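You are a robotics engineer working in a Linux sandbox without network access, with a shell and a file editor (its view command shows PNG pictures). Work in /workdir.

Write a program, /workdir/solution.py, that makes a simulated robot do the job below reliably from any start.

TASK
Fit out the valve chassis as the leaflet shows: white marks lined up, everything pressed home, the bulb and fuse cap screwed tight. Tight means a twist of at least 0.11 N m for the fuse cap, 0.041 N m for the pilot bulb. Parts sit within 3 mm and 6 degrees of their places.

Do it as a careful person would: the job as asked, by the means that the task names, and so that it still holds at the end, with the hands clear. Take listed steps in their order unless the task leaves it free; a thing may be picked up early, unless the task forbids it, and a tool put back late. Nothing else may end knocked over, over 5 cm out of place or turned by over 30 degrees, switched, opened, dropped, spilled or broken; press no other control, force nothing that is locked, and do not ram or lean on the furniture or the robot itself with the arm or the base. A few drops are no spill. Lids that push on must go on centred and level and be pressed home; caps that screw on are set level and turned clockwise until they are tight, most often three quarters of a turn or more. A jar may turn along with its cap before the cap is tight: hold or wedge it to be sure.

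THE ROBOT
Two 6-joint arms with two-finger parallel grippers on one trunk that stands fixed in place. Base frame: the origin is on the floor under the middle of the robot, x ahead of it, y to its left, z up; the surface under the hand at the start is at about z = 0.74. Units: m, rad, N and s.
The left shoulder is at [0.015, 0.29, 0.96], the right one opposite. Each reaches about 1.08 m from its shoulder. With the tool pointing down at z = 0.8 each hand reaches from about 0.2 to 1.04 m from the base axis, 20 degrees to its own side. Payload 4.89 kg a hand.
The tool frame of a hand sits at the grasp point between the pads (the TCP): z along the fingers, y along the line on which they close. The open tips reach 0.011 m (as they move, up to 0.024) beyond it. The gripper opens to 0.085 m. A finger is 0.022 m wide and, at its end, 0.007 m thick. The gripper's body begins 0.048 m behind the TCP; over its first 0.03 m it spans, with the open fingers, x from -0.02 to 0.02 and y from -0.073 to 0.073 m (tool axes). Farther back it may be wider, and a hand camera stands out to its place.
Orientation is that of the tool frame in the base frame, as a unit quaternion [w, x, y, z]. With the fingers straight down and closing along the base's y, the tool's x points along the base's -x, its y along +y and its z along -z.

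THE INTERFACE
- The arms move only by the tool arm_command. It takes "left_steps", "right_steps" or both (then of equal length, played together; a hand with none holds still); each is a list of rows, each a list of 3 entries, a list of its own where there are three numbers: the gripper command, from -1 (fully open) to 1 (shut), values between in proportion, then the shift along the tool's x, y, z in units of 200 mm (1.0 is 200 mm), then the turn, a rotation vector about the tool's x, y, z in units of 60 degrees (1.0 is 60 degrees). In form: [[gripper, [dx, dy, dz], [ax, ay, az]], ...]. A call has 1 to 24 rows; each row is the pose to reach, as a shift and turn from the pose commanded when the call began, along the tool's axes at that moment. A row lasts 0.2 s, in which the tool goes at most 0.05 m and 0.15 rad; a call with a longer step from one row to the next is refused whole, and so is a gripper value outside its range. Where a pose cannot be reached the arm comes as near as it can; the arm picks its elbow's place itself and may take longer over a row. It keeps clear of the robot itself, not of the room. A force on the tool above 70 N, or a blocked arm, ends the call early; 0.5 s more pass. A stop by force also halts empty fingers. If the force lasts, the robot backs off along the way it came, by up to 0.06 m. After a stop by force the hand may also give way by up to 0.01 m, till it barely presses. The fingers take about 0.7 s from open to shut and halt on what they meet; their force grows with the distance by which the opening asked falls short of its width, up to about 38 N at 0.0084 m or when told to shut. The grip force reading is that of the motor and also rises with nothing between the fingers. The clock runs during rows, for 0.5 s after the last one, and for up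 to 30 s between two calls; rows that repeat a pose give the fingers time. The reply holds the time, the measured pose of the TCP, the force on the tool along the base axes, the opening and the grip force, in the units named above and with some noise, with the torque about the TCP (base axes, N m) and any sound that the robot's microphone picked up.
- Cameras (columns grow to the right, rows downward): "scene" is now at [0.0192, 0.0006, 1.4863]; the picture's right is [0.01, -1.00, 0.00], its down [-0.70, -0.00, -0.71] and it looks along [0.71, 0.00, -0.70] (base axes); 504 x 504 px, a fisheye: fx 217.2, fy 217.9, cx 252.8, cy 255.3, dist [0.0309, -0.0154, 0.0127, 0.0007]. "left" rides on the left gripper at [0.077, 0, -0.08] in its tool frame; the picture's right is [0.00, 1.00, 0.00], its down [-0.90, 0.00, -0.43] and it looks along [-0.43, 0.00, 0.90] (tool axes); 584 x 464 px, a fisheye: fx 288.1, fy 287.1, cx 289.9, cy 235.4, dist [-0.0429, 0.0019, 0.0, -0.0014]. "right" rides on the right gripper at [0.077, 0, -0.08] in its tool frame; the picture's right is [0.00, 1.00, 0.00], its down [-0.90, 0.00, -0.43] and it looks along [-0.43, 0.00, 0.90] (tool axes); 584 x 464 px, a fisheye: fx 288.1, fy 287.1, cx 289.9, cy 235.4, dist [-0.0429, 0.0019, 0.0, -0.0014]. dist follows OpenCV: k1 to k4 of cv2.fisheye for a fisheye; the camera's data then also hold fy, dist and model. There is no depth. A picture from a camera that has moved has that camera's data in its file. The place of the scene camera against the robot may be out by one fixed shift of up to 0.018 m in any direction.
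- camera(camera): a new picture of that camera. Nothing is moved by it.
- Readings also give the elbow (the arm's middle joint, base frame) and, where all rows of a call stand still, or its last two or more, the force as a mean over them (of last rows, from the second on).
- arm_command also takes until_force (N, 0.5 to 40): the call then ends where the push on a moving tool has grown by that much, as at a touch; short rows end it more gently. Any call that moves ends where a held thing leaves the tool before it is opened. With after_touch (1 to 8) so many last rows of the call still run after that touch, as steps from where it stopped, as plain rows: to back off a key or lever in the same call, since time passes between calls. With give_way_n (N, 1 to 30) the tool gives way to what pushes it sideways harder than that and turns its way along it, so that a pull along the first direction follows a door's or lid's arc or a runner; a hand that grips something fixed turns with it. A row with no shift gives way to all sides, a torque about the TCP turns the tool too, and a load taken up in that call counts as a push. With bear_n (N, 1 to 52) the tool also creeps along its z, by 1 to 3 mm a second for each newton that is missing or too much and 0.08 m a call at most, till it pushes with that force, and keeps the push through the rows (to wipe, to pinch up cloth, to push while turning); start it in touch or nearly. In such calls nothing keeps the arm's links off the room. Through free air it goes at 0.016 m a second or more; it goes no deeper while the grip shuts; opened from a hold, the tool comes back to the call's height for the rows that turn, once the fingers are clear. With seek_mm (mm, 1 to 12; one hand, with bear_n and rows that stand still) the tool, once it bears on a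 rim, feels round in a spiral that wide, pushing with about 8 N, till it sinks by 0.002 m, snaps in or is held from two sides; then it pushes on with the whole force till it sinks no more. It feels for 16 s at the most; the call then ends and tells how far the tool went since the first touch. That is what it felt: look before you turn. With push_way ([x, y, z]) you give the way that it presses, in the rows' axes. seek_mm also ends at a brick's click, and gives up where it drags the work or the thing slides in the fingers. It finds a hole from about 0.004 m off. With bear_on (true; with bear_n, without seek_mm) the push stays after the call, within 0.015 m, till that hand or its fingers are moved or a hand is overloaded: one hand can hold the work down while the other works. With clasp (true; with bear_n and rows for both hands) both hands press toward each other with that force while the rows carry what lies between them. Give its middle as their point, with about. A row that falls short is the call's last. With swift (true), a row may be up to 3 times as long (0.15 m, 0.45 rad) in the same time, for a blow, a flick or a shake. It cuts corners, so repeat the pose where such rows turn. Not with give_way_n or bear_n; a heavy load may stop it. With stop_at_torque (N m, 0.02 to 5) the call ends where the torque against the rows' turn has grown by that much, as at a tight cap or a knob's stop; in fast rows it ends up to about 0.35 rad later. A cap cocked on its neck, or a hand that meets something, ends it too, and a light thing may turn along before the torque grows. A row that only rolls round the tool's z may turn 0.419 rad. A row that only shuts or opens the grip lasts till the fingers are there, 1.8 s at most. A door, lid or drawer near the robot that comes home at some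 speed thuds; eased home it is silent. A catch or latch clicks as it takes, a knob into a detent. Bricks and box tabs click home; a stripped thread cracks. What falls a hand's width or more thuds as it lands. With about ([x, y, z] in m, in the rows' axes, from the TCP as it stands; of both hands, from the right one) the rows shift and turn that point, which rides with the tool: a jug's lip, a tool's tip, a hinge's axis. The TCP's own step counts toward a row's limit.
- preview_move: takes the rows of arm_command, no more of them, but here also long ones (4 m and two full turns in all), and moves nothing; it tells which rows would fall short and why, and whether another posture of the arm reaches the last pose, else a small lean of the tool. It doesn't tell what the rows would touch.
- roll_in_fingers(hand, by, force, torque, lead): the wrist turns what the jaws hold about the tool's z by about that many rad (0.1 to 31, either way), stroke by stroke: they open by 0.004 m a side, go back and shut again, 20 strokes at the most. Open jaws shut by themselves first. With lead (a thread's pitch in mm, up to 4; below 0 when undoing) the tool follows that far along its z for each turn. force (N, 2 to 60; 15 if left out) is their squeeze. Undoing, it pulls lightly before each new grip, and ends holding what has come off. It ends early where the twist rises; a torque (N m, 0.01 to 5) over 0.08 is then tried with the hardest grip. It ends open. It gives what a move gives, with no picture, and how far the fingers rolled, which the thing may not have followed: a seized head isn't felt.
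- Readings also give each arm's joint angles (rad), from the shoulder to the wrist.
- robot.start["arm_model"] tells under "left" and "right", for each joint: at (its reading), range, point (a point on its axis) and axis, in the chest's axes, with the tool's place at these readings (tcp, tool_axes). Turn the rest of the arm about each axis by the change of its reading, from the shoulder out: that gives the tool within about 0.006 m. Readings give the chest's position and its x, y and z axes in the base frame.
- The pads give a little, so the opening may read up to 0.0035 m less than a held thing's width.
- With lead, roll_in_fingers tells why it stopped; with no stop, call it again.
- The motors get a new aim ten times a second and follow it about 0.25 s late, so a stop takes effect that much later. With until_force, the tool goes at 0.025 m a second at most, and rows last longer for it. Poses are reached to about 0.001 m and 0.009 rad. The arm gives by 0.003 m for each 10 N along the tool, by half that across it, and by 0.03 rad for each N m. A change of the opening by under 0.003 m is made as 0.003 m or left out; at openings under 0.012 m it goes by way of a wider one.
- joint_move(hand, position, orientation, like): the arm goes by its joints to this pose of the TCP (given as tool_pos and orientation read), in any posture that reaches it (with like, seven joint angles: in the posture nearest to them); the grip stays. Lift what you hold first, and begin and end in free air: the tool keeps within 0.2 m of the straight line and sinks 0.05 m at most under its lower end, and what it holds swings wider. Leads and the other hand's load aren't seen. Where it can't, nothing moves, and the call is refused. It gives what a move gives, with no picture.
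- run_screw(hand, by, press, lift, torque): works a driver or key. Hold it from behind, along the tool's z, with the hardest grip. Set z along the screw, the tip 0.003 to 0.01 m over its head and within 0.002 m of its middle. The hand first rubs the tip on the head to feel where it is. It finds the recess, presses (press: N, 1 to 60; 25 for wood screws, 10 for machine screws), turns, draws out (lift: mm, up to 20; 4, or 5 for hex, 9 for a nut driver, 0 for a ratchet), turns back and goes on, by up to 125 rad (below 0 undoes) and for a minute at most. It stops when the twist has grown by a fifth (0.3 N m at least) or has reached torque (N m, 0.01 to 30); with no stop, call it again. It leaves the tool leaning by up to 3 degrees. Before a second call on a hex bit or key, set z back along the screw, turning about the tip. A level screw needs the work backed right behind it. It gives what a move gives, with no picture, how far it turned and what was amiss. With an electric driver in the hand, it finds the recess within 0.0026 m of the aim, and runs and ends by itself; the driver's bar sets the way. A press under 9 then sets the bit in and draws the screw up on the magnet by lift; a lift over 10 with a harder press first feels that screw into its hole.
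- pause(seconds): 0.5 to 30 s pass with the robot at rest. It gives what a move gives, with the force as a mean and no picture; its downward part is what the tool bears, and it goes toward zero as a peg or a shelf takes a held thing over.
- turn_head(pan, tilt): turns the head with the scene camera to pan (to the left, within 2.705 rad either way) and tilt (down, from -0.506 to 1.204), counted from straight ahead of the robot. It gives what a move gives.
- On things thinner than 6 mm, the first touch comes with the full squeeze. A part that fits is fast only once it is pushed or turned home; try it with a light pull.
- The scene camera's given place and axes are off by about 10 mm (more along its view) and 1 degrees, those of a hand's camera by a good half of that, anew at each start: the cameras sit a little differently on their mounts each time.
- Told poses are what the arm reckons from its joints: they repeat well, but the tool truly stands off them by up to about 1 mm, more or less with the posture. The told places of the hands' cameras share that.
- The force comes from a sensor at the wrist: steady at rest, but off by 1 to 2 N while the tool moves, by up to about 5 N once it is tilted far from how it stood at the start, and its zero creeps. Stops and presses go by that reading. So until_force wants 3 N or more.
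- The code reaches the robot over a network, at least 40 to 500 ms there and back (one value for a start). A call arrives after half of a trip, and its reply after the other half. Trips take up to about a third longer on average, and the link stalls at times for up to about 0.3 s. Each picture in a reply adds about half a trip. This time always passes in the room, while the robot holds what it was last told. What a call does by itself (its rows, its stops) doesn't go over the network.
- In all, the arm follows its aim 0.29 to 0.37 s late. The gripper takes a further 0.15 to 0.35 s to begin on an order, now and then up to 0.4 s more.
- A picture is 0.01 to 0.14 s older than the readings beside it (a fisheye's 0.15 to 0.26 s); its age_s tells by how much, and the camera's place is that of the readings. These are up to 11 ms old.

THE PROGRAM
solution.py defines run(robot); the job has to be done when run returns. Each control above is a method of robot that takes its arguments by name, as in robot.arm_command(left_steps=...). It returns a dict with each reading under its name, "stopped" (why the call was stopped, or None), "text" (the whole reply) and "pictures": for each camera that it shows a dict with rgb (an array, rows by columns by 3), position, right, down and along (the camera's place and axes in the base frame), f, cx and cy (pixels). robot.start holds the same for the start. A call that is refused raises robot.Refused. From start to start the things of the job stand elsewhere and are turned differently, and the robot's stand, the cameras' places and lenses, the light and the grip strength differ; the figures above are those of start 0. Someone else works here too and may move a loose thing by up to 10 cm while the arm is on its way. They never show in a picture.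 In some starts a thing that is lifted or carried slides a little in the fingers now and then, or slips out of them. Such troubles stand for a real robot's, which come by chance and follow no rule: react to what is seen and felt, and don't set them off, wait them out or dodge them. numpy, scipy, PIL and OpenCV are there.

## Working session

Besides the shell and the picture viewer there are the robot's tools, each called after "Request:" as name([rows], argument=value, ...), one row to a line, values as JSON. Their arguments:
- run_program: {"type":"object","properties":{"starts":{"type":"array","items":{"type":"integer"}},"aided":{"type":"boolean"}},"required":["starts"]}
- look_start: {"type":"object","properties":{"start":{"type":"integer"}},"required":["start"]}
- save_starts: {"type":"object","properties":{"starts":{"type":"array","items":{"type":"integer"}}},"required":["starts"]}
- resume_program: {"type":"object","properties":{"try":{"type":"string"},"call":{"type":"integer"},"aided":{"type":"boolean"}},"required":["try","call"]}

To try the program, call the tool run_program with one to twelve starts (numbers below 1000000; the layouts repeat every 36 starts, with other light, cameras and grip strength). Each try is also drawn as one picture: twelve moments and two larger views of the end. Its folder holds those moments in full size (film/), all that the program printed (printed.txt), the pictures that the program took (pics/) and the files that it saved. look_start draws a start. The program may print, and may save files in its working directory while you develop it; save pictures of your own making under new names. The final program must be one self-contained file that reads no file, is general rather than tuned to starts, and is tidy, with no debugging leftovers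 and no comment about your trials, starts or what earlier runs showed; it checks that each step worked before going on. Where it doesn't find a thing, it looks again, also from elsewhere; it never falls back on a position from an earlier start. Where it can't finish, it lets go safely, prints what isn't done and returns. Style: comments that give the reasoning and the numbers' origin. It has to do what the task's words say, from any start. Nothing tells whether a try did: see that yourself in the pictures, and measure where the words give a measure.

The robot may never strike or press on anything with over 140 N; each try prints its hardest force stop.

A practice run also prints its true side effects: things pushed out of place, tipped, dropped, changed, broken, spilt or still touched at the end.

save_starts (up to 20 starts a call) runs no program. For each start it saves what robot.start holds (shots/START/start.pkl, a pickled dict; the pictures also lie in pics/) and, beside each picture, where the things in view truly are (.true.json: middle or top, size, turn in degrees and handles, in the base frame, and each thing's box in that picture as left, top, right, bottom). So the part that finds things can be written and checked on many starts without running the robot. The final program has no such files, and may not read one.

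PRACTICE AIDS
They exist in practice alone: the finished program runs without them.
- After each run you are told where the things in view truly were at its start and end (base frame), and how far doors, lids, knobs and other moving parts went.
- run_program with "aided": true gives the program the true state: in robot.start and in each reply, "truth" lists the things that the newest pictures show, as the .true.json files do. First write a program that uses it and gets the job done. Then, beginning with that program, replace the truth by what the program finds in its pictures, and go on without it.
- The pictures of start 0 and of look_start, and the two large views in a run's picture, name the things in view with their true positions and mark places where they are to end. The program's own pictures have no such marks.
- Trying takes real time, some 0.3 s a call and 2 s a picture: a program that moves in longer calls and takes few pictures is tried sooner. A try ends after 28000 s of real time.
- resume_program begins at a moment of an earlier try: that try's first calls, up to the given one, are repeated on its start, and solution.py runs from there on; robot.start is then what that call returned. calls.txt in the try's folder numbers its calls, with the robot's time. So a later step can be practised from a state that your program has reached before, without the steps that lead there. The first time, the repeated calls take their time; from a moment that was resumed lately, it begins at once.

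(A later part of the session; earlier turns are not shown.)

```bash
cd /workdir && head -250 src/80_handling*
```

```text
# ---------------------------------------------------------------- picking up, measuring, handing over

HAND_OVER = 1.0  # the cost of one hand-over, against which leans and shaky grasps are weighed
PLAY = 0.009  # room between each open pad and the part where nothing is in the way
SEAT_PLAY = 0.004  # and when letting go of it on the chassis
LIFT = 0.07  # a pick begins this far back from the part and ends this far over it


def turned_over(name, T):
    return T @ pose(Z * length_of(name)) @ spin(X, np.pi)


def crowding(gaps, least):
    """Cost of the gaps to all things: none from 6 mm on, and infinite under the least one."""
    return np.where(gaps.min(0) > least, np.sum(np.maximum(1 - gaps / 0.006, 0) ** 2, 0), np.inf)


class Handler(Surveyor):
    """Gets a part from wherever it lies into a measured grasp with which it can be put in."""

    def __init__(self, robot):
        super().__init__(robot)
        self.misses = []  # picks that failed: the part's kind and its middle, and the tool's pose

    def seat_of(self, name, at):
        return self.chassis.T @ pose(np.array([*at, KINDS[name].home]) * MM)

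    def fitting_costs(self, hand, name, seat, grasps):
        """What it would cost this hand to put the part in with each of these grasps, as they stand to the seat."""
        tools = seat @ grasps
        costs = hand.strain(tools) + shakiness(name, grasps) + (lean_of(grasps) / (KINDS[name].lean * DEG)) ** 2
        costs[room_in_joints(inverse(hand.name, pose(Z * self.entry_of(name)) @ tools)) <= 0] = np.inf
        rows = np.flatnonzero(np.isfinite(costs))
        if len(rows):
            opening = pinch(name, grasps[rows])[0].max() + 2 * SEAT_PLAY
            costs[rows] += crowding(Arm(hand.name, tools[rows], opening).gaps(self.things, 0.006), 0.5 * MM)
        return costs

    @staticmethod
    def entry_of(name):
        """How far over its home a part is brought by the travel."""
        kind = KINDS[name]
        return (max(kind.rim, kind.over) - kind.home + 30) * MM

    def final_costs(self, name, seat):
        """For each hand: the fitting cost of each final grasp (rows) at each roll (columns)."""
        table = grasps_of(name)
        grasps = table.all_round(table.final)[0]
        return {hand: self.fitting_costs(hand, name, seat, grasps).reshape(-1, len(table.rolls)) for hand in self.hands}

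    def onward_costs(self, hand, name, finals):
        """For each row of the table: what it would still cost to get the part in, once this hand holds it so."""
        table, kind, length = grasps_of(name), KINDS[name], length_of(name)
        own, other = finals[hand].min(), finals[self.other(hand)].min()

        # Round a thick part the two hands' fingers can interleave; on a thin one they take a stretch each.
        least = (kind.depths[-1] + 3) * MM if table.width.max() < 0.028 else (5 + kind.depths[-1] / 4) * MM

        def cramped(free):
            return np.where(free > least, 1.5 * np.maximum(1 - free / ((kind.depths[0] + 3) * MM), 0), np.inf)

        top, foot = cramped(length - table.high), cramped(table.low - kind.pins * MM)
        costs = np.minimum(HAND_OVER + other + top, 2 * HAND_OVER + own + np.minimum(top, foot))
        # A keyed part's mark isn't known yet, so it can only be counted on to go in straight from above.
        direct = np.where((lean_of(table.tools[table.final]) > DEG) & (kind.pins > 0), np.inf, finals[hand].min(1))
        costs[table.final] = np.minimum(costs[table.final], direct)
        hides_mark = (kind.pins > 0) & (table.low < 0.022) & (table.high > 0.022)
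        return costs + 0.3 * hides_mark

    def plan_pick(self, part, finals=None):
        """The cheapest way to pick this part up: cost, hand, grasp and opening. None if there is none.

        Without the costs of the final grasps it is only to be shifted. Then any hold will do, also one askew.
        After three misses it is only good for shifting, and after five not even for that."""
        table, plans = grasps_of(part.name), []
        missed = [T for name, middle, T in self.misses if name == part.name and norm(middle - part.middle) < 0.02]
        if len(missed) >= (3 if finals else 5):
            return None
        grasps, row = table.all_round(rolls=None if finals else np.arange(0, 360, 7.5) * DEG)
        tools, widths = part.T @ grasps, table.width[row] + askew(part.name, grasps)
        tilt = angle_between(tools[:, :3, 2], -Z)
        # The tips have to stay over what the part lies on, also as they swing down in closing.
        tips = CORNERS[1::2] * np.stack([PAD_HALF_WIDTH + 0 * widths, widths / 2, tip_reach(widths)], 1)[:, None]
        tips = place(tools, tips)
        keep = (tilt < 62 * DEG) & np.all(tips[..., 2] > self.ground.under(tips) + 0.8 * MM, 1)
        grasps, row, tools, widths, tilt = (a[keep] for a in (grasps, row, tools, widths.round(3), tilt))
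        others = [t for t in self.things if t is not part]
        # A grasp within about 10 mm and 25 degrees of one that has missed is likely to miss too.
        again = sum(np.exp(-(norm(tools[:, :3, 3] - T[:3, 3]) / 0.01) ** 2
                           - (angle_between(tools[:, :3, 2], T[:3, 2]) / (25 * DEG)) ** 2) for T in missed)
        for hand in self.hands:
            onward = self.onward_costs(hand, part.name, finals)[row] if finals else 100 * askew(part.name, grasps)
            costs = table.cost[row] + onward + hand.strain(tools) + 0.5 * (tilt / (45 * DEG)) ** 2 + 0.6 * again
            costs[room_in_joints(inverse(hand.name, backed(tools, LIFT))) <= 0] = np.inf
            costs[room_in_joints(inverse(hand.name, pose(Z * LIFT) @ tools)) <= 0] = np.inf
            # Noise spreads the tests over unlike grasps, so that one blocked kind doesn't use them all up.
            order = ranked(costs + RANDOM.exponential(0.1, len(costs)))
            for start in range(0, min(len(order), 2400), 60):
                batch = order[start:start + 60]
                if plans and costs[batch].min() > min(plans, key=lambda p: p[0])[0] - 0.05:
                    break
                for width in np.unique(widths[batch]):
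                    alike = batch[widths[batch] == width]
                    shut = Arm(hand.name, tools[alike], width).gaps(others, 0.006)
                    alike, shut = alike[shut.min(0) > 0.8 * MM], shut[:, shut.min(0) > 0.8 * MM]
                    for play, price in ((PLAY, 0), (0.005, 0.2), (0.0025, 0.7)) if len(alike) else ():
                        way = np.concatenate([backed(tools[alike], d) for d in (0, 0.015, 0.04)])
                        gaps = Arm(hand.name, way, width + 2 * play).gaps(others, 0.006).reshape(len(shut), 3, -1)
                        total = costs[alike] + price + crowding(np.minimum(gaps.min(1), shut), 0.8 * MM)
                        if np.isfinite(total.min()):
                            plans.append((total.min(), hand, grasps[alike[total.argmin()]], width + 2 * play))
        return min(plans, key=lambda p: p[0], default=None)

    def neighbours(self, part, within):
        """The other loose parts within that gap of it, the nearest first."""
        gaps = {t: t.gap(place(part.T, part.shape.hull), within).min() for t in self.loose if t is not part}
        return sorted((t for t in gaps if gaps[t] < within), key=gaps.get)

    def propped_by(self, part):
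        """The leaning parts that touch it: they would fall or roll away once it is gone."""
        return [t for t in self.neighbours(part, 3 * MM) if 0.2 < abs(t.T[2, 2]) < 0.99]

    def choose(self, name, finals):
        """The part of this kind to take next, or None: one that is on the chassis, else the easiest that props none."""
        plans = {part: self.plan_pick(part, finals) for part in self.loose if part.name == name}
        return min(filter(plans.get, plans), default=None, key=lambda part: (
            not self.ground.on_chassis(part.middle), len(self.propped_by(part)), plans[part][0]))

    def pick_up(self, part, finals=None):
        name, plan = part.name, self.plan_pick(part, finals)
        if not plan:
            raise Trouble(f"no hand can take the {name}")
        _, hand, grasp, _ = plan
        # The first view is from another side than the grasp's own, so that the two together give depth.
        eye = (backed(part.T @ grasp, LIFT) @ hand.mount)[:3, 3]
        views = self.look_at({hand: part.middle}, 0.16, shun=[eye])
        part = self.still_there(part, views)
        plan = self.plan_pick(part, finals)
        self.misses.append((name, part.middle, part.T @ (plan[2] if plan else grasp)))
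        if not plan:
            raise Trouble(f"the {name} can't be taken as it lies")
        _, hand, grasp, hand.asked = plan
        planned = part.T @ grasp
        self.travel({hand: backed(planned, LIFT)})
        views.append(self.look(hand))
        part = self.still_there(part, views[-1:])
        part.T = self.located(part, views)
        # A round part's roll says nothing, so the jaws keep theirs.
        tool = min(part.T @ spin(Z, np.arange(0, 360, 90 if name == "coil" else 1) * DEG) @ grasp,
                   key=lambda T: np.abs(T[:3, :3] - planned[:3, :3]).sum())
        if norm(tool[:3, 3] - planned[:3, 3]) > 0.006 or norm(turn_of(inv(planned) @ tool)) > 12 * DEG:
            raise Trouble(f"from close by, the {name} lies otherwise than it seemed to")
        hand.way_out = hand.aim
        self.doubtful.append(part.middle)
        self.glide(hand, backed(tool, 0.04))
        if not self.glide(hand, tool, step=0.01, until_force=GUARD):
            short = norm(hand.tool[:3, 3] - tool[:3, 3])
            if short > 0.003:
                raise Trouble(f"the fingers met something {short / MM:.0f} mm short of the {name}")
            self.glide(hand, backed(hand.aim, 0.002))
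        self.take(hand, part)
        self.misses.pop()
        self.forget(part)
        # What is taken out of its seat again has to clear the part that it went over.
        hand.way_out = pose(Z * max(LIFT, self.entry_of(name) * self.ground.on_chassis(part.middle))) @ hand.aim
        self.glide(hand, pose(Z * 0.012) @ hand.aim, step=0.006)
        self.withdraw(hand)
        self.doubtful.pop()
        return hand

    def still_there(self, part, views):
        """The part as fresh views show it, for someone may have moved it."""
        self.refresh(views, part.middle)
        for found in [part] + self.loose:
            if found in self.loose and found.name == part.name and norm(found.middle - part.middle) < 0.01:
                return found
        raise Trouble(f"the {part.name} isn't where it was seen")

    def located(self, part, views):
        """A loose part's pose from two close views. Where its edges don't fit, it is looked for afresh."""
        name, sights = part.name, [Sight(v, [t for t in self.things if t is not part]) for v in views]
        plainly = lies_plainly(name, self.ground, part.T)
        find = sharpened(sights, self.ground, name, adjusted(sights, self.ground, name, part.T, 0.3, 900, plainly))
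        if find.support < 0.5:
            fresh = best_at(sights, self.ground, name, place(part.T, Z[None] * CLUES[name].along * MM)[0])
            find = fresh if fresh and fresh.rank(name) > 1.1 * find.rank(name) else find
        return find.T

    def take(self, hand, part):
        """Shut the jaws on the part and check by their opening that it is that part."""
        grip = inv(hand.tool) @ part.T
        width = pinch(part.name, inv(grip))[0]
        before = hand.asked
        # At full speed the first pad to touch would flick a light part away. (Under 12 mm the jaws take no steps.)
        for opening in width + np.array([3.5, 0]) * MM:
            if 0.012 <= opening + 0.1 * MM < hand.asked - 3 * MM:
                self.set_jaws(hand, max(opening, 0.0122))
        self.set_jaws(hand, 0)
        felt = hand.opening
        if not max(width - 0.0065, 1.5 * MM) < felt < width + 0.003 + askew(part.name, inv(grip)):
            self.set_jaws(hand, before)
            raise Trouble(f"the jaws shut to {felt / MM:.0f} mm on the {part.name} of {width / MM:.0f} mm")
        hand.part, hand.grip = part, grip
        if not endwise(inv(grip)):
            # The jaws bring the part into their middle plane.
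            middle = place(grip, np.array([[0, 0, inv(grip)[2, 3]]]))[0] * [1, 0, 1]
            hand.grip = pose(middle, axes(grip[:3, 2] * [1, 0, 1], grip[:3, 0])) @ pose(-Z * inv(grip)[2, 3])

    def withdraw(self, hand):
        """Back to free air, the way that the hand came. A part that holds it back is left where it sticks."""
        if not self.glide(hand, hand.way_out, step=0.02) and "reach" not in self.halt:
            if hand.part:
                self.doubtful.append(self.let_go(hand).middle)
            raise Trouble(f"the {hand.name} hand is held back")
        hand.way_out = None

    def let_go(self, hand):
        """Open just enough to slip off the part, and give that part."""
        part, hand.part = hand.part, None
        part.T = hand.tool @ hand.grip
        self.set_jaws(hand, hand.opening + 2 * SEAT_PLAY + MM)
        return part

    def lay_down(self, hand):
        """Put the held part on a free patch of the bench: on its side, on a flat end or, if need be, at a slant."""
        name, count = hand.part.name, 6000
        pitch = RANDOM.choice([90, 90, 90, 0, 180, 20, 45, 70, 110, 135, 160], count) * DEG
        heading, roll = RANDOM.choice(ROLLS, count), RANDOM.choice(grasps_of(name).rolls, count)
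        tools = spin(Z, heading) @ spin(Y, pitch) @ spin(Z, roll) @ pose(-Z * length_of(name) / 2) @ inv(hand.grip)
        tools, pitch = tools[tools[:, 2, 2] < -0.25], pitch[tools[:, 2, 2] < -0.25]
        spots = self.chassis.T[:3, 3] + RANDOM.uniform([-0.25, -0.5, 0], [0.15, 0.5, 0], (len(tools), 3))
        heights = -hand.at(tools).points[..., 2].min(1)
        tools[:, :3, 3] += spots + np.outer(heights, Z)
        stands = bool(KINDS[name].hole) & (np.abs(np.cos(pitch)) > 0.99)
        fall = heights - np.where(stands, length_of(name) / 2, profile(name)[1].max())
        # It may roll a little: well away from other things, and from the bench's edge.
        room = np.min([thing.gap(spots + Z * 0.01, 0.1) for thing in self.things[1:]], 0)
        edge = np.max([self.things[0].gap(spots + 0.1 * d, 1.0) for d in level(ROLLS[::6])], 0)
        costs = (100 * fall + 10 * (0.1 - room) + 30 * edge + (1 + tools[:, 2, 2])
                 + hand.strain(tools) + hand.strain(pose(Z * LIFT) @ tools))
        best = first_good(ranked(costs), lambda batch: np.min([hand.at(T).gaps(self.things[1:]).min(0) for T in (
            tools[batch], backed(tools[batch], LIFT), pose(Z * LIFT) @ tools[batch])], 0) > 0.015)
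        if best is None:
            raise Trouble(f"no room to put the {name} down")
        self.travel({hand: pose(Z * LIFT) @ tools[best]})
        hand.way_out = hand.aim
        self.glide(hand, pose(-Z * 4 * MM) @ tools[best], step=0.003, until_force=4)
        self.doubtful.append(self.let_go(hand).middle)
```

```bash
cd /workdir && tail -n +251 src/80_handling*
```

```text
        # The pads stop it if it starts to roll, so they stay a moment.
        self.stay(hand, 8)
        self.withdraw(hand)

    def ways_out(self, part):
        """The straight ways along which a part can slide into the open, and the cost of each."""
        axis, lengths = part.T[:3, 2], np.arange(0, 0.2, 0.01)
        ways = level(np.arctan2(axis[1], axis[0]) + ROLLS)[:, None] * lengths[:, None]
        points = place(part.T, part.shape.hull) + ways[:, :, None]
        room = np.min([t.gap(points, 0.04).min(-1) for t in self.things[1:] if t is not part], 0)
        edge = np.max([self.things[0].gap((part.middle + ways + 0.08 * d) * [1, 1, 0] + Z * (BENCH_TOP - MM), 1.0)
                       for d in level(ROLLS[::6])], 0)
        # Pushed across its axis, a lying part would roll on by itself.
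        costs = 5 * lengths + 60 * (0.04 - room) + 2 * np.abs(np.cross(unit(ways), axis)[..., 2])
        costs[(np.minimum.accumulate(room, 1) < -1.5 * MM) | (room < room[0, 0] + 0.008) | (edge > 0)] = np.inf
        rows = np.flatnonzero(np.isfinite(costs.min(1)))
        return ways[rows, costs[rows].argmin(1)], costs[rows].min(1)

    def plan_shove(self, part):
        """How shut finger tips can push a part into the open: the hand, and its first and last pose. Or None."""
        ways, prices = self.ways_out(part)
        row, roll, pitch, bank, aside = grid(np.arange(len(ways)), ROLLS[::6], *[np.array([0, 20, -20]) * DEG] * 2,
                                             np.array([0, 4, -4]) * MM)
        ahead = unit(ways[row])
        # The fingers are 13 mm thick. They come down 8 mm behind the part, to 3 mm over the ground.
        behind = np.max((part.middle - place(part.T, part.shape.hull)) @ ahead.T, 0) + 21 * MM
        tips = part.middle - ahead * behind[:, None] + np.cross(Z, ahead) * aside[:, None]
        tips[:, 2] = self.ground.under(part.middle) + 3 * MM + PAD_HALF_WIDTH * np.sin(np.hypot(pitch, bank))
        starts = backed(pose(tips, axes(-Z, ahead)) @ spin(Y, pitch) @ spin(X, bank) @ spin(Z, roll), tip_reach(0.0))
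        ends = pose(ways[row] + 8 * MM * ahead) @ starts
        costs = np.array([prices[row] + np.hypot(pitch, bank) + 60 * np.abs(aside) + hand.strain(starts)
                          + hand.strain(pose(Z * LIFT) @ ends) for hand in self.hands])
        others = [t for t in self.things if t is not part]

        def good(batch):
            side, i = np.unravel_index(batch[0], costs.shape)
            down = between(pose(Z * LIFT) @ starts[i], starts[i], np.linspace(0, 1, 5))
            along = between(starts[i], ends[i], np.linspace(0, 1, 12))
            return np.array([all(Arm(self.hands[side].name, tools, 0.0).gaps(things).min() > 2 * MM
                                 for tools, things in ((down, self.things), (along, others)))])

        best = first_good(ranked(costs.ravel()), good, most=1000, batch=1)
        if best is None:
            return None
        side, i = np.unravel_index(best, costs.shape)
        return self.hands[side], starts[i], ends[i]

    def shove(self, part, hand, start, end):
        """Slide a part that open jaws can't get round, as in the lane between the chassis and the rack."""
        self.set_jaws(hand, 0)
        self.travel({hand: pose(Z * LIFT) @ start})
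        self.forget(self.still_there(part, [self.look(hand)]))
        self.doubtful.append(part.middle)
        hand.way_out = hand.aim
        if self.glide(hand, start, step=0.01, until_force=GUARD):
            self.glide(hand, end, step=0.005, until_force=GUARD)
            way = hand.aim[:3, 3] - start[:3, 3]
            self.doubtful[-1] = part.middle + way
            self.glide(hand, pose(-4 * MM * unit(way)) @ hand.aim)
            hand.way_out = pose(Z * LIFT) @ hand.aim
        self.withdraw(hand)

    def meeting(self, hand, own, others, prices, gaze=None):
        """Where in the air a part's frame can be put so that both hands reach their poses in it.

        own: this hand's poses. others: for each choice, with its price, the other hand's poses.
        gaze: for each choice, the way that a camera looks, which should be down at the bench.
        Gives the frame and the choice."""
        other, count = self.other(hand), 9000
        spots = self.chassis.T[:3, 3] + RANDOM.uniform([-0.22, -0.3, 0.11], [0.0, 0.3, 0.3], (count, 3))
        frames = pose(spots, Rotation.random(count, RANDOM).as_matrix())
        # Should the part fall: not far, on the bench rather than on the chassis, and well inside the bench's edge.
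        costs = 3 * (spots[:, 2] - BENCH_TOP) + 0.3 * self.ground.on_chassis(spots)
        costs += 15 * np.maximum(self.things[0].gap(spots * [1, 1, 0] + [-0.1, 0, BENCH_TOP], 1.0), 0)

        def effort(arm, tools):
            too_low = np.maximum(BENCH_TOP + 0.2 - backed(tools, HAND)[..., 2, 3], 0)
            # The wrist can't roll through its end stop on the way from one pose to the next.
            jumps = np.any(np.abs(np.diff(inverse(arm.name, tools)[..., 5])) > 2.5, -1)
            return np.where(jumps, np.inf, np.mean(arm.strain(tools) + 10 * too_low, -1))

        costs += effort(hand, frames[:, None] @ own)
        best = ranked(costs)[:1000]
        frames = frames[best]
        costs = costs[best, None] + prices + effort(other, frames[:, None, None] @ others)
        if gaze is not None:
            costs += 1.5 * np.maximum(0.65 + frames[:, 2, :3] @ gaze.T, 0)

        def good(batch):
            frame, choice = np.unravel_index(batch[0], costs.shape)
            a, b = hand.at(frames[frame] @ own), other.at(frames[frame] @ others[choice])
            balls = norm(a.balls[:, None, :, None] - b.balls[None, :, None]) - a.radii[:, None] - b.radii
            return np.array([min(balls.min(), a.gaps(self.things).min(), b.gaps(self.things).min()) > TRAVEL_GAP])

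        best = first_good(ranked(costs.ravel()), good, batch=1)
        if best is None:
            raise Trouble("no place for the hands to meet")
        frame, choice = np.unravel_index(best, costs.shape)
        return frames[frame], choice

    def show(self, hand):
        """Four views of the held part by the other hand's camera, as the holding wrist rolls."""
        other = self.other(hand)
        other.asked = FULL_OPENING
        ends = place(hand.grip, np.outer([0, length_of(hand.part.name)], Z))
        own = spin(Z, np.array([-120, -60, 60, 120]) * DEG) @ pose(-Z * ends[:, 2].mean())
        distances = np.array([0.1, 0.12, 0.15]) + np.ptp(ends[:, 0]) / 4
        side, beyond, distance, roll = grid([0, np.pi], np.array([12, 25]) * DEG, distances, ROLLS[::2])
        away = level(side) * np.cos(beyond)[:, None] + np.outer(np.sin(beyond), Z)
        tools = other.eyeing(away * distance[:, None], away, roll)
        sweep = hand.at(spin(Z, np.arange(0, 241, 30) * DEG) @ own[0])
        free = np.array([self.hand_gap(sweep, other.at(np.repeat(T[None], 9, 0))).min() > 0.015 for T in tools])
        frame, choice = self.meeting(hand, own, tools[free, None], 12 * distance[free], -away[free])
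        own = frame @ own
        if hand.strain(own[-1]) < hand.strain(own[0]):
            own = own[::-1]
        self.travel({hand: own[0], other: frame @ tools[free][choice]})
        views = [self.look(other)]
        for tool in own[1:]:
            self.roll_to(hand, tool)
            views.append(self.look(other))
        return views

    def view_from(self, hand, spots, aways, prices):
        """The other camera's view of one of these spots of the held part, each from its direction; and which it is."""
        other, held = self.other(hand), inv(hand.grip)[None]
        row, roll = grid(np.arange(len(spots)), ROLLS[::3])
        tools = other.eyeing((spots + 0.12 * aways)[row], aways[row], roll)
        free = self.hand_gap(hand.at(held), other.at(tools)) > 0.015
        frame, choice = self.meeting(hand, held, tools[free, None], prices[row[free]], -aways[row[free]])
        self.travel({hand: frame @ held[0], other: frame @ tools[free][choice]})
        return self.look(other), row[free][choice]

    def check_ends(self, hand):
        """Look at one end of the held part. A can has a hole in its top, the others in their foot."""
        name, hole = hand.part.name, KINDS[hand.part.name].hole
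        top, slant, heading = grid([0, 1], np.array([20, 40]) * DEG, ROLLS[::3])
        ends = np.outer(top * length_of(name), Z)
        aways = level(heading) * np.sin(slant)[:, None] + np.outer(np.cos(slant) * (2 * top - 1), Z)
        fingers, rim = [Thing("hand", gripper(hand.opening), inv(hand.grip))], level(ROLLS) * hole.outer * MM
        hidden = np.array([1 - unhidden(end + 0.12 * d, end + rim, [], fingers).mean() for end, d in zip(ends, aways)])
        view, row = self.view_from(hand, ends, aways, np.where(hidden < hidden.min() + 0.2, 5 * hidden, np.inf))
        if (hole_contrast(view, name, hand.grip, ends[row, 2]) > hole.contrast) != (top[row] == (name == "can")):
            hand.grip = turned_over(name, hand.grip)
        hand.part.marked = True

    def read_mark(self, hand, views):
        """Turn the held plug's frame to its white mark, if that shows."""
        angle = mark_in(views, hand.part.name, hand.grip)
        if angle is not None:
            hand.grip, hand.part.marked = hand.grip @ spin(Z, angle), True

    def face_mark(self, hand, views):
        """Near the base's limb a pixel is several degrees. If no view was within 35 degrees of the mark, take one."""
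        if min(angle_between(-Y, (inv(v.holder @ hand.grip) @ v.camera)[:3, 3] * [1, 1, 0]) for v in views) > 35 * DEG:
            heading, rise = grid(np.array([-105, -90, -75]) * DEG, [-0.4, -0.1, 0.2])
            spots, aways = np.outer(0.022 + 0 * rise, Z), unit(level(heading) + np.outer(rise, Z))
            self.read_mark(hand, [self.view_from(hand, spots, aways, angle_between(aways, -Y))[0]])

    def measure(self, hand):
        """Find how the part sits in the hand, and which way it points if that shows."""
        name, hand.measured = hand.part.name, hand.opening
        views = self.show(hand)
        grip, support = grip_in(views, self.things, name, hand.grip)
        if support < 0.4:
            raise Trouble(f"the {name} can't be made out in the {hand.name} hand")
        hand.grip = grip
        if KINDS[name].pins:
            self.read_mark(hand, views)
            if hand.part.marked and name != "coil" and lean_of(inv(hand.grip)) < 45 * DEG:
                self.face_mark(hand, views)
        elif KINDS[name].hole and not hand.part.marked:
            self.check_ends(hand)
        elif name == "fuse" and grip[2, 2] > 0:
            hand.grip = turned_over(name, grip)  # its ends are alike, so the one nearer the hand is its top

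    def plan_hand_over(self, hand, grasps, costs):
        """Of these grasps, the cheapest few that the other hand can take and this one can then leave."""
        name, held = hand.part.name, inv(hand.grip)
        giver = Arm(hand.name, held[None], hand.opening + 2 * SEAT_PLAY + MM)
        holding = Arm(hand.name, held[None], hand.opening)
        order, found = ranked(costs + RANDOM.exponential(0.03, len(costs))), []
        for start in range(0, len(order), 60):
            batch = order[start:start + 60]
            width = pinch(name, grasps[batch])[0].max()
            gaps = np.min([self.hand_gap(a, Arm(hand.name, grasps[batch], w)) for a, w in
                           ((holding, width + 2 * 0.006), (holding, width), (giver, width))], 0)
            found += [(costs[i] + crowding(np.array([[gap]]), MM)[0], i) for i, gap in zip(batch, gaps) if gap > MM]
            if len(found) >= 20 and sorted(found)[10][0] < costs[batch[-1]] or found and start > 600:
                break
        found = sorted(found)[:40]
        return np.array([cost for cost, _ in found]), grasps[[i for _, i in found]]

    @staticmethod
    def hand_gap(a, b, within=0.02):
        """The gap between two hands with their loads, leaving the arms out."""
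        return np.min([shape.gap(place(inv(p.tools @ T), q.points), within).min(1)
                       for p, q in ((a, b), (b, a)) for shape, T in p.shapes], 0)

    def hand_over(self, hand, prices, grasps):
        other, part = self.other(hand), hand.part
        centre = pose(-Z * length_of(part.name) / 2)
        width = pinch(part.name, grasps)[0].max()
        other.asked = width + 2 * 0.006
        reach = 0.03 + min(max(KINDS[part.name].depths) * MM, 0.05)
        own = centre @ inv(hand.grip)
        frame, choice = self.meeting(hand, np.array([own, backed(own, 0.06)]),
                                     np.stack([backed(centre @ grasps, reach), centre @ grasps], 1), prices)
        self.travel({hand: frame @ own, other: backed(frame @ centre @ grasps[choice], reach)})
        part.T, other.way_out = hand.tool @ hand.grip, other.aim
        if not self.glide(other, part.T @ grasps[choice], step=0.01, until_force=GUARD):
            raise Trouble(f"the {other.name} hand met something on its way to the {part.name}")
        self.take(other, part)
        hand.way_out, other.way_out = backed(hand.aim, 0.06), None
        self.let_go(hand)
        self.withdraw(hand)
        return other

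    def make_ready(self, hand, seat, finals):
        """Measure and hand over until a hand can put the part in. Gives that hand and the seat's roll."""
        name, table = hand.part.name, grasps_of(hand.part.name)
        for handed in range(6):
            self.measure(hand)
            other, keyed = self.other(hand), KINDS[name].pins > 0
            rolls = ROLLS if not keyed else ROLLS[:int(hand.part.marked)]
            costs = self.fitting_costs(hand, name, seat, spin(Z, rolls) @ inv(hand.grip)) if len(rolls) else [np.inf]
            # Where the roll at the seat is free, or not known yet, a final grasp is as good at any roll.
            grasps = table.all_round(table.final)[0]
            across = finals[other]
            if not (keyed and hand.part.marked):
                across = np.broadcast_to(across.min(1, keepdims=True), across.shape)
            prices, grasps = self.plan_hand_over(hand, grasps, HAND_OVER + across.ravel())
            least = min(prices.min(initial=np.inf), 2 * HAND_OVER + finals[hand].min())
            if np.isfinite(min(costs)) and min(costs) < least + 0.5 * handed:
                return hand, rolls[np.argmin(costs)]
            if not len(prices) or prices.min() > least + 0.3:
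                grasps, row = table.all_round(~table.final)
                onward = self.onward_costs(other, name, finals)
                prices, grasps = self.plan_hand_over(hand, grasps, table.cost[row] + onward[row])
            if not len(prices):
                break
            hand = self.hand_over(hand, prices, grasps)
        raise Trouble(f"no grasp of the {name} will do to put it in")
```

```bash
cd /workdir && cat src/90_fitting* src/95_job*
```

```text
# ---------------------------------------------------------------- putting parts in

# A seat takes a part from 0.7 mm off its middle, so spots 1.1 mm apart leave no gap between them.
SPOTS = 1.1 * MM * np.vstack([np.zeros(3), level(ROLLS[::4]), np.sqrt(3) * level(ROLLS[2::4])])
GIVE = 0.15 * MM  # by which the arm gives for each newton across the tool
HARDEST_FIT = 45  # N
TOUCH_GIVE = 0.4  # mm by which a touch of 4 N reads too low, as the arm gives
PITCH = 1.5  # mm, of both threads; they take two turns
TURNING_LIFT = 0.035  # the open jaws come down on a screwed part from this much higher


class Fitter(Handler):
    """Takes a part from a measured grasp to its home."""

    @staticmethod
    def foot(hand):
        """The height of the held part's foot over the bench in mm, going by the hand."""
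        return ((hand.tool @ hand.grip)[2, 3] - BENCH_TOP) / MM

    def bring_over(self, hand, seat):
        """Hold the part 4 mm over its seat's rim. Gives the tool's pose with the part home."""
        name, kind = hand.part.name, KINDS[hand.part.name]
        tool = seat @ inv(hand.grip)
        self.travel({hand: pose(Z * self.entry_of(name)) @ tool})
        hand.part.T, hand.way_out = hand.tool @ hand.grip, hand.aim
        # The arm's reckoning is off by up to 1 mm, by its posture. A view from this very posture shares that
        # error, but has one of its own that is as large: so the aim is halfway between the two.
        T, support = fitted_upright([self.look(hand)], self.chassis, self.things + [hand.part],
                                    (0.001, 0.001, 0.0005, 0.003), 2)
        if support < 0.35:
            self.check_chassis()
            raise Trouble("the chassis didn't look as expected")
        tool = between(self.chassis.T, T, [0.5])[0] @ inv(self.chassis.T) @ tool
        over = pose(Z * (kind.rim - kind.home + 4) * MM) @ tool
        if not self.glide(hand, over, step=0.01, hold=2, until_force=GUARD):
            # Its open end would pass over the part below, so an end that lands on that part is the closed one.
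            if kind.over and abs(self.foot(hand) - kind.over) < 4:
                hand.grip = turned_over(name, hand.grip)
                raise Trouble(f"the {name} is upside down")
            raise Trouble(f"the {name} met something on its way down")
        self.glide(hand, over, hold=2)
        return tool

    def enter(self, hand, tool):
        """Feel for the way in: set the part down lightly on the aim, then on spots round it."""
        name, kind = hand.part.name, KINDS[hand.part.name]

        def set_down(shift):
            self.glide(hand, pose(shift + Z * (kind.rim - kind.home + 3) * MM) @ tool, hold=1)
            # The pins' springs take 10 N to let a plug sink past where a wrong key would stop it.
            self.glide(hand, pose(shift - Z * 4 * MM) @ tool, step=MM, until_force=10 if kind.pins else 4)
            # On a chamfer a firmer push, giving way sideways, brings the part to the middle.
            height = self.foot(hand)
            if not kind.torque and kind.inside < height < kind.rim + (0.5 if kind.funnel else -2):
                self.push(hand, (height - kind.inside + 2) * MM, 18 if kind.pins else 12)
            return self.foot(hand)

        # A thread takes a part in by only 4.5 mm, which a slide in the jaws could mimic. So its rim is felt first.
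        height = set_down(2.5 * MM * tool[:3, 1]) if kind.torque else kind.rim
        for shift in SPOTS:
            # The valves have facets. One that was taken by two edges may roll onto a flat, by up to 15 degrees.
            if kind.pins and abs(hand.opening - hand.measured) > 0.15 * MM:
                raise Trouble(f"the {name} has moved in the jaws")
            if not -2 - kind.funnel < height - kind.rim < 2:
                raise Trouble(f"the {name} stopped {height - kind.rim:+.1f} mm from its seat's rim")
            height = set_down(shift)
            if height < kind.inside or self.snapped:
                return
        hand.part.marked = False
        raise Trouble(f"the {name} didn't find its way in")

    def push(self, hand, way, force):
        """Push down by steps until something snaps, or the force or the way is used up; then ease off."""
        before, floor = hand.force, hand.tool[2, 3] - way
        for _ in range(40):
            felt = hand.force - before
            if self.snapped or felt[2] > force or hand.tool[2, 3] < floor:
                break
            # The bent arm also pushes sideways as it is loaded; giving way to that keeps the part upright.
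            self.glide(hand, pose(felt * [1, 1, 0] * GIVE * 2 / 3 - Z * 1.5 * MM) @ hand.aim, hold=1)
        self.glide(hand, hand.tool, hold=1)

    def leave_seat(self, hand, part):
        """Take the open jaws off the part, upward or backward, whichever way is the clearer."""
        tips = hand.tool[2, 3] + hand.tool[2, 2] * tip_reach(hand.opening)
        rise = part.T[2, 3] + length_of(part.name) - tips + 0.02
        ways = [pose(Z * rise) @ hand.aim, backed(hand.aim, rise / -hand.aim[2, 2])]
        hand.way_out = max(ways, key=lambda T: hand.at(between(hand.aim, T, np.linspace(0.2, 1, 5)), fine=True)
                           .gaps(self.things).min())
        self.withdraw(hand)

    def first_stroke(self, hand, seat):
        """The seat at a roll from which the held part can be turned clockwise, and how far: up to a quarter turn."""
        costs = self.fitting_costs(hand, hand.part.name, seat, spin(Z, ROLLS) @ inv(hand.grip))
        for steps in range(6, 0, -1):
            totals = np.sum([np.roll(costs, k) for k in range(steps + 1)], 0)
            if np.isfinite(totals.min()):
                return seat @ spin(Z, ROLLS[totals.argmin()]), ROLLS[steps]
        raise Trouble(f"the {hand.name} hand has no room to turn the {hand.part.name}")

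    def put_in(self, hand, seat):
        """Put the held part into its seat, as far as the grasp takes it, and leave it there."""
        part, kind = hand.part, KINDS[hand.part.name]
        seat, stroke = self.first_stroke(hand, seat) if kind.torque else (seat, 0)
        self.snapped = False
        self.enter(hand, self.bring_over(hand, seat))
        if kind.torque:
            # A first turn about the part's own axis lets the thread take it while it is still held level.
            angles = np.arange(0.1, stroke, 0.1)
            screw = pose(-np.outer(0.5 + PITCH * angles / (2 * np.pi), Z) * MM) @ spin(Z, -angles)
            self.play({hand: hand.aim @ hand.grip @ screw @ inv(hand.grip)}, hold=2, stop_at_torque=0.15)
        else:
            # The pads slip at some 25 to 35 N. The way is limited, for a part that slid far into the jaws would jam.
            self.push(hand, (self.foot(hand) - kind.home + 1.5) * MM, 32 if kind.snaps else 4)
        self.let_go(hand)
        part.T = seat
        self.things.append(part)
        self.fitted.append(part)
        self.wanted[part.name] -= 1
        self.leave_seat(hand, part)

    def around(self, seat):
        """All things but those in this seat."""
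        return [t for t in self.things if t not in self.fitted or norm(t.T[:2, 3] - seat[:2, 3]) > 0.01]

    def turning_room(self, hand, part):
        """How far a deep grasp of a screwed part can roll among its neighbours, from which pose, and at what lean.

        At the end of its reach the tool leans a little, which the pads' give takes up."""
        table = grasps_of(part.name)
        pivot = part.T @ pose(Z * (length_of(part.name) - KINDS[part.name].depths[0] * MM / 2))
        hinge = pivot[:3, :3].T @ unit(np.cross(pivot[:3, 3] - shoulder(hand.name), Z))
        angles = np.arange(-2.5, 2.51, 0.1)
        for lean in np.arange(0, 10, 1.5) * DEG:
            tools = pivot @ spin(hinge, lean) @ inv(pivot) @ part.T @ spin(Z, ROLLS) @ table.tools[0]
            if room_in_joints(inverse(hand.name, pose(Z * TURNING_LIFT) @ tools)).max() > 0.02:
                q = inverse(hand.name, tools[0])
                tools = forward(hand.name, np.append(q[:5], 0))[0] @ spin(Z, angles)
                gaps = Arm(hand.name, tools, table.width[0] + 2 * SEAT_PLAY + MM).gaps(self.around(part.T)).min(0)
                runs = ndimage.label(gaps > 2 * MM)[0]
                longest = np.flatnonzero((runs > 0) & (runs == np.bincount(runs, runs > 0).argmax()))[1:-1]
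                if len(longest) > 4:
                    return min(np.ptp(angles[longest]), 2.6), tools[longest[0]], lean
        return None

    def straddle(self, part):
        """Bring open jaws down round a screwed part. Gives the hand, its stroke, and the pose where that begins."""
        rooms = {hand: self.turning_room(hand, part) for hand in self.hands}
        # Other things being equal, the hand that has just set it on: its reckoning of that place is proven.
        hand = min(filter(rooms.get, rooms), default=None,
                   key=lambda hand: rooms[hand][2] / DEG + norm(hand.tool[:3, 3] - part.middle))
        if hand is None:
            raise Trouble(f"no hand has room to turn the {part.name}")
        stroke, start, _ = rooms[hand]
        hand.asked = grasps_of(part.name).width[0] + 2 * SEAT_PLAY + MM
        self.travel({hand: pose(Z * TURNING_LIFT) @ start})
        hand.way_out = hand.aim
        if not self.glide(hand, start, step=0.005, hold=2, until_force=GUARD):
            raise Trouble(f"the fingers met something on their way down to the {part.name}")
        return hand, stroke, start

    def screw_tight(self, part):
        """Stroke by stroke, each from the same pose, until nearly twice the tight twist has stopped two in a row."""
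        hand, stroke, start = self.straddle(part)
        stops = 0
        for _ in range(int(6 * np.pi / stroke) + 4):
            self.glide(hand, start, hold=2)
            self.note(self.robot.roll_in_fingers(hand=hand.name, by=float(stroke), force=25, lead=PITCH,
                                                 torque=1.9 * KINDS[part.name].torque))
            hand.aim, hand.asked = hand.tool, hand.opening
            stops = stops + 1 if "torque asked for" in (self.reply["stopped"] or "") else 0
            if stops == 2:
                return self.leave_seat(hand, part)
            self.roll_to(hand, start)
        raise Trouble(f"the {part.name} doesn't get tight")

    def unscrew(self, part):
        """Turn a part that has gone on cocked back by more than its whole thread."""
        hand, stroke, start = self.straddle(part)
        opening = hand.asked
        for _ in range(int(4.5 * np.pi / stroke) + 1):
            self.roll_to(hand, start @ spin(Z, stroke))
            self.set_jaws(hand, 0)
            self.roll_to(hand, start)
            self.set_jaws(hand, opening)
        self.leave_seat(hand, part)

    def is_home(self, excess):
        """A touch is good to 1.5 mm. A part that is gone leaves 4 mm less; one that is loose stands 3 mm too high.

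        A snap says more than the touch does."""
        return -3 < excess < (4 if self.snapped else 2)

    def press_top(self, part):
        """Touch a seated part's top with the shut finger tips, and press it hard if it hasn't snapped home.

        Gives how far over its home it then stands, in mm."""
        top = place(part.T, Z[None] * length_of(part.name))[0]
        lean, heading = grid(np.array([0, 10, -10, 20, -20, 30, -30, 40, -40]) * DEG, ROLLS)
        # Leaning tips touch with their lower edge.
        edges = np.outer(np.sign(lean) * PAD_HALF_WIDTH, X) + Z * tip_reach(0.0)
        tools = pose(top, axes(-Z, level(heading))) @ spin(Y, -lean) @ pose(-edges)
        above = pose(Z * 0.022) @ tools
        others = self.around(part.T)
        costs = np.array([hand.strain(above) + (lean / (15 * DEG)) ** 2 + crowding(
            Arm(hand.name, pose(-Z * 3 * MM) @ tools, 0.0).gaps(others, 0.006), MM) for hand in self.hands])
        if not np.isfinite(costs.min()):
            raise Trouble(f"no hand can get at the top of the {part.name}")
        side, best = np.unravel_index(costs.argmin(), costs.shape)
        hand = self.hands[side]
        self.set_jaws(hand, 0)
        self.travel({hand: above[best]})
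        hand.way_out = hand.aim

        def excess():
            return (place(hand.tool, edges[best][None])[0, 2] - top[2]) / MM + TOUCH_GIVE

        touched = not self.glide(hand, pose(-Z * 6 * MM) @ tools[best], step=1.5 * MM, until_force=4)
        if touched and KINDS[part.name].snaps and not (self.snapped and self.is_home(excess())):
            self.snapped = False
            self.push(hand, (excess() + 3) * MM, HARDEST_FIT + 5)
        found = excess() if touched else -np.inf
        self.withdraw(hand)
        return found


# ---------------------------------------------------------------- the job

ATTEMPTS = 16  # for each part


class Job(Fitter):
    def recover(self):
        """After a trouble: hands back into free air, and a fresh look where things may have changed."""
        for hand in self.hands:
            if hand.way_out is not None:
                self.withdraw(hand)
        while self.doubtful:
            self.look_over(self.doubtful.pop())

    def fetch(self, name, finals):
        """Pick up a part of this kind. First shift what leans on it or is in the way, or the part itself if need be."""
        part = self.choose(name, finals)
        awkward = [t for t in self.loose if t.name == name]
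        obstacles = self.propped_by(part) if part else awkward + [n for t in awkward for n in self.neighbours(t, 0.04)]
        obstacle = next((t for t in obstacles if self.plan_pick(t)), None)
        if obstacle:
            self.lay_down(self.pick_up(obstacle))
            raise Trouble(f"a {obstacle.name} had to be shifted first")
        if part is None:
            for stuck in awkward:
                plan = self.plan_shove(stuck)
                if plan:
                    self.shove(stuck, *plan)
                    raise Trouble(f"a {name} had to be pushed into the open first")
            self.misses = []
            self.search()
            raise Trouble(f"no {name} was known to lie where a hand can take it")
        return self.pick_up(part, finals)

    def drive_home(self, part):
        """Screw or press a part that stands in its seat, and feel whether it is home. If not, it counts as loose."""
        if KINDS[part.name].torque:
            self.screw_tight(part)
        excess = self.press_top(part)
        if self.is_home(excess):
            return
        if excess > 0 and KINDS[part.name].torque:
            self.unscrew(part)
        self.fitted.remove(part)
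        self.loose.append(part)
        self.wanted[part.name] += 1
        if excess < 0:
            self.forget(part)
            self.doubtful.append(part.middle)
            raise Trouble(f"the {part.name} isn't in its seat")
        part.T = pose(Z * excess * MM) @ part.T
        raise Trouble(f"the {part.name} stands {excess:.0f} mm too high")

    def fit(self, name, at):
        """One step of the leaflet. Each attempt goes on from the state in which the last one left things."""
        count, failures = len(self.fitted), 0
        for _ in range(ATTEMPTS):
            try:
                self.recover()
                if len(self.fitted) == count:
                    seat = self.seat_of(name, at)
                    finals = self.final_costs(name, seat)
                    if not np.isfinite(list(finals.values())).any():
                        self.check_chassis()
                        raise Trouble(f"no hand can get at the seat of the {name}")
                    hand = next((hand for hand in self.hands if hand.part), None)
                    # What has failed four times in the hand is put down and taken afresh.
                    failures = failures + 1 if hand else 0
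                    if hand and (failures >= 4 or hand.part.name != name):
                        self.lay_down(hand)
                        continue
                    hand, roll = self.make_ready(hand or self.fetch(name, finals), seat, finals)
                    self.put_in(hand, seat @ spin(Z, roll))
                return self.drive_home(self.fitted[-1])
            except Exception as trouble:  # a refused call or a fit without a solution is a trouble like any other
                print(f"{name}: {trouble}")
        raise Trouble(f"the {name} isn't home after {ATTEMPTS} attempts")

    def stand_clear(self):
        """Put down what is still held, and take both hands away."""
        for _ in range(4):
            try:
                self.doubtful = []
                self.recover()
                for hand in self.hands:
                    if hand.part:
                        self.lay_down(hand)
                return self.travel({})
            except Exception as trouble:
                print(f"The hands aren't clear yet: {trouble}.")


def run(robot):
    job, steps = Job(robot), list(JOB)
    try:
        job.survey()
        while steps:
            job.fit(*steps[0])
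            steps.pop(0)
    except Exception as trouble:  # whatever it is, the hands still have to let go
        print(f"Stopped: {trouble}. Not done: {', '.join(name for name, _ in steps)}.")
    job.stand_clear()
```

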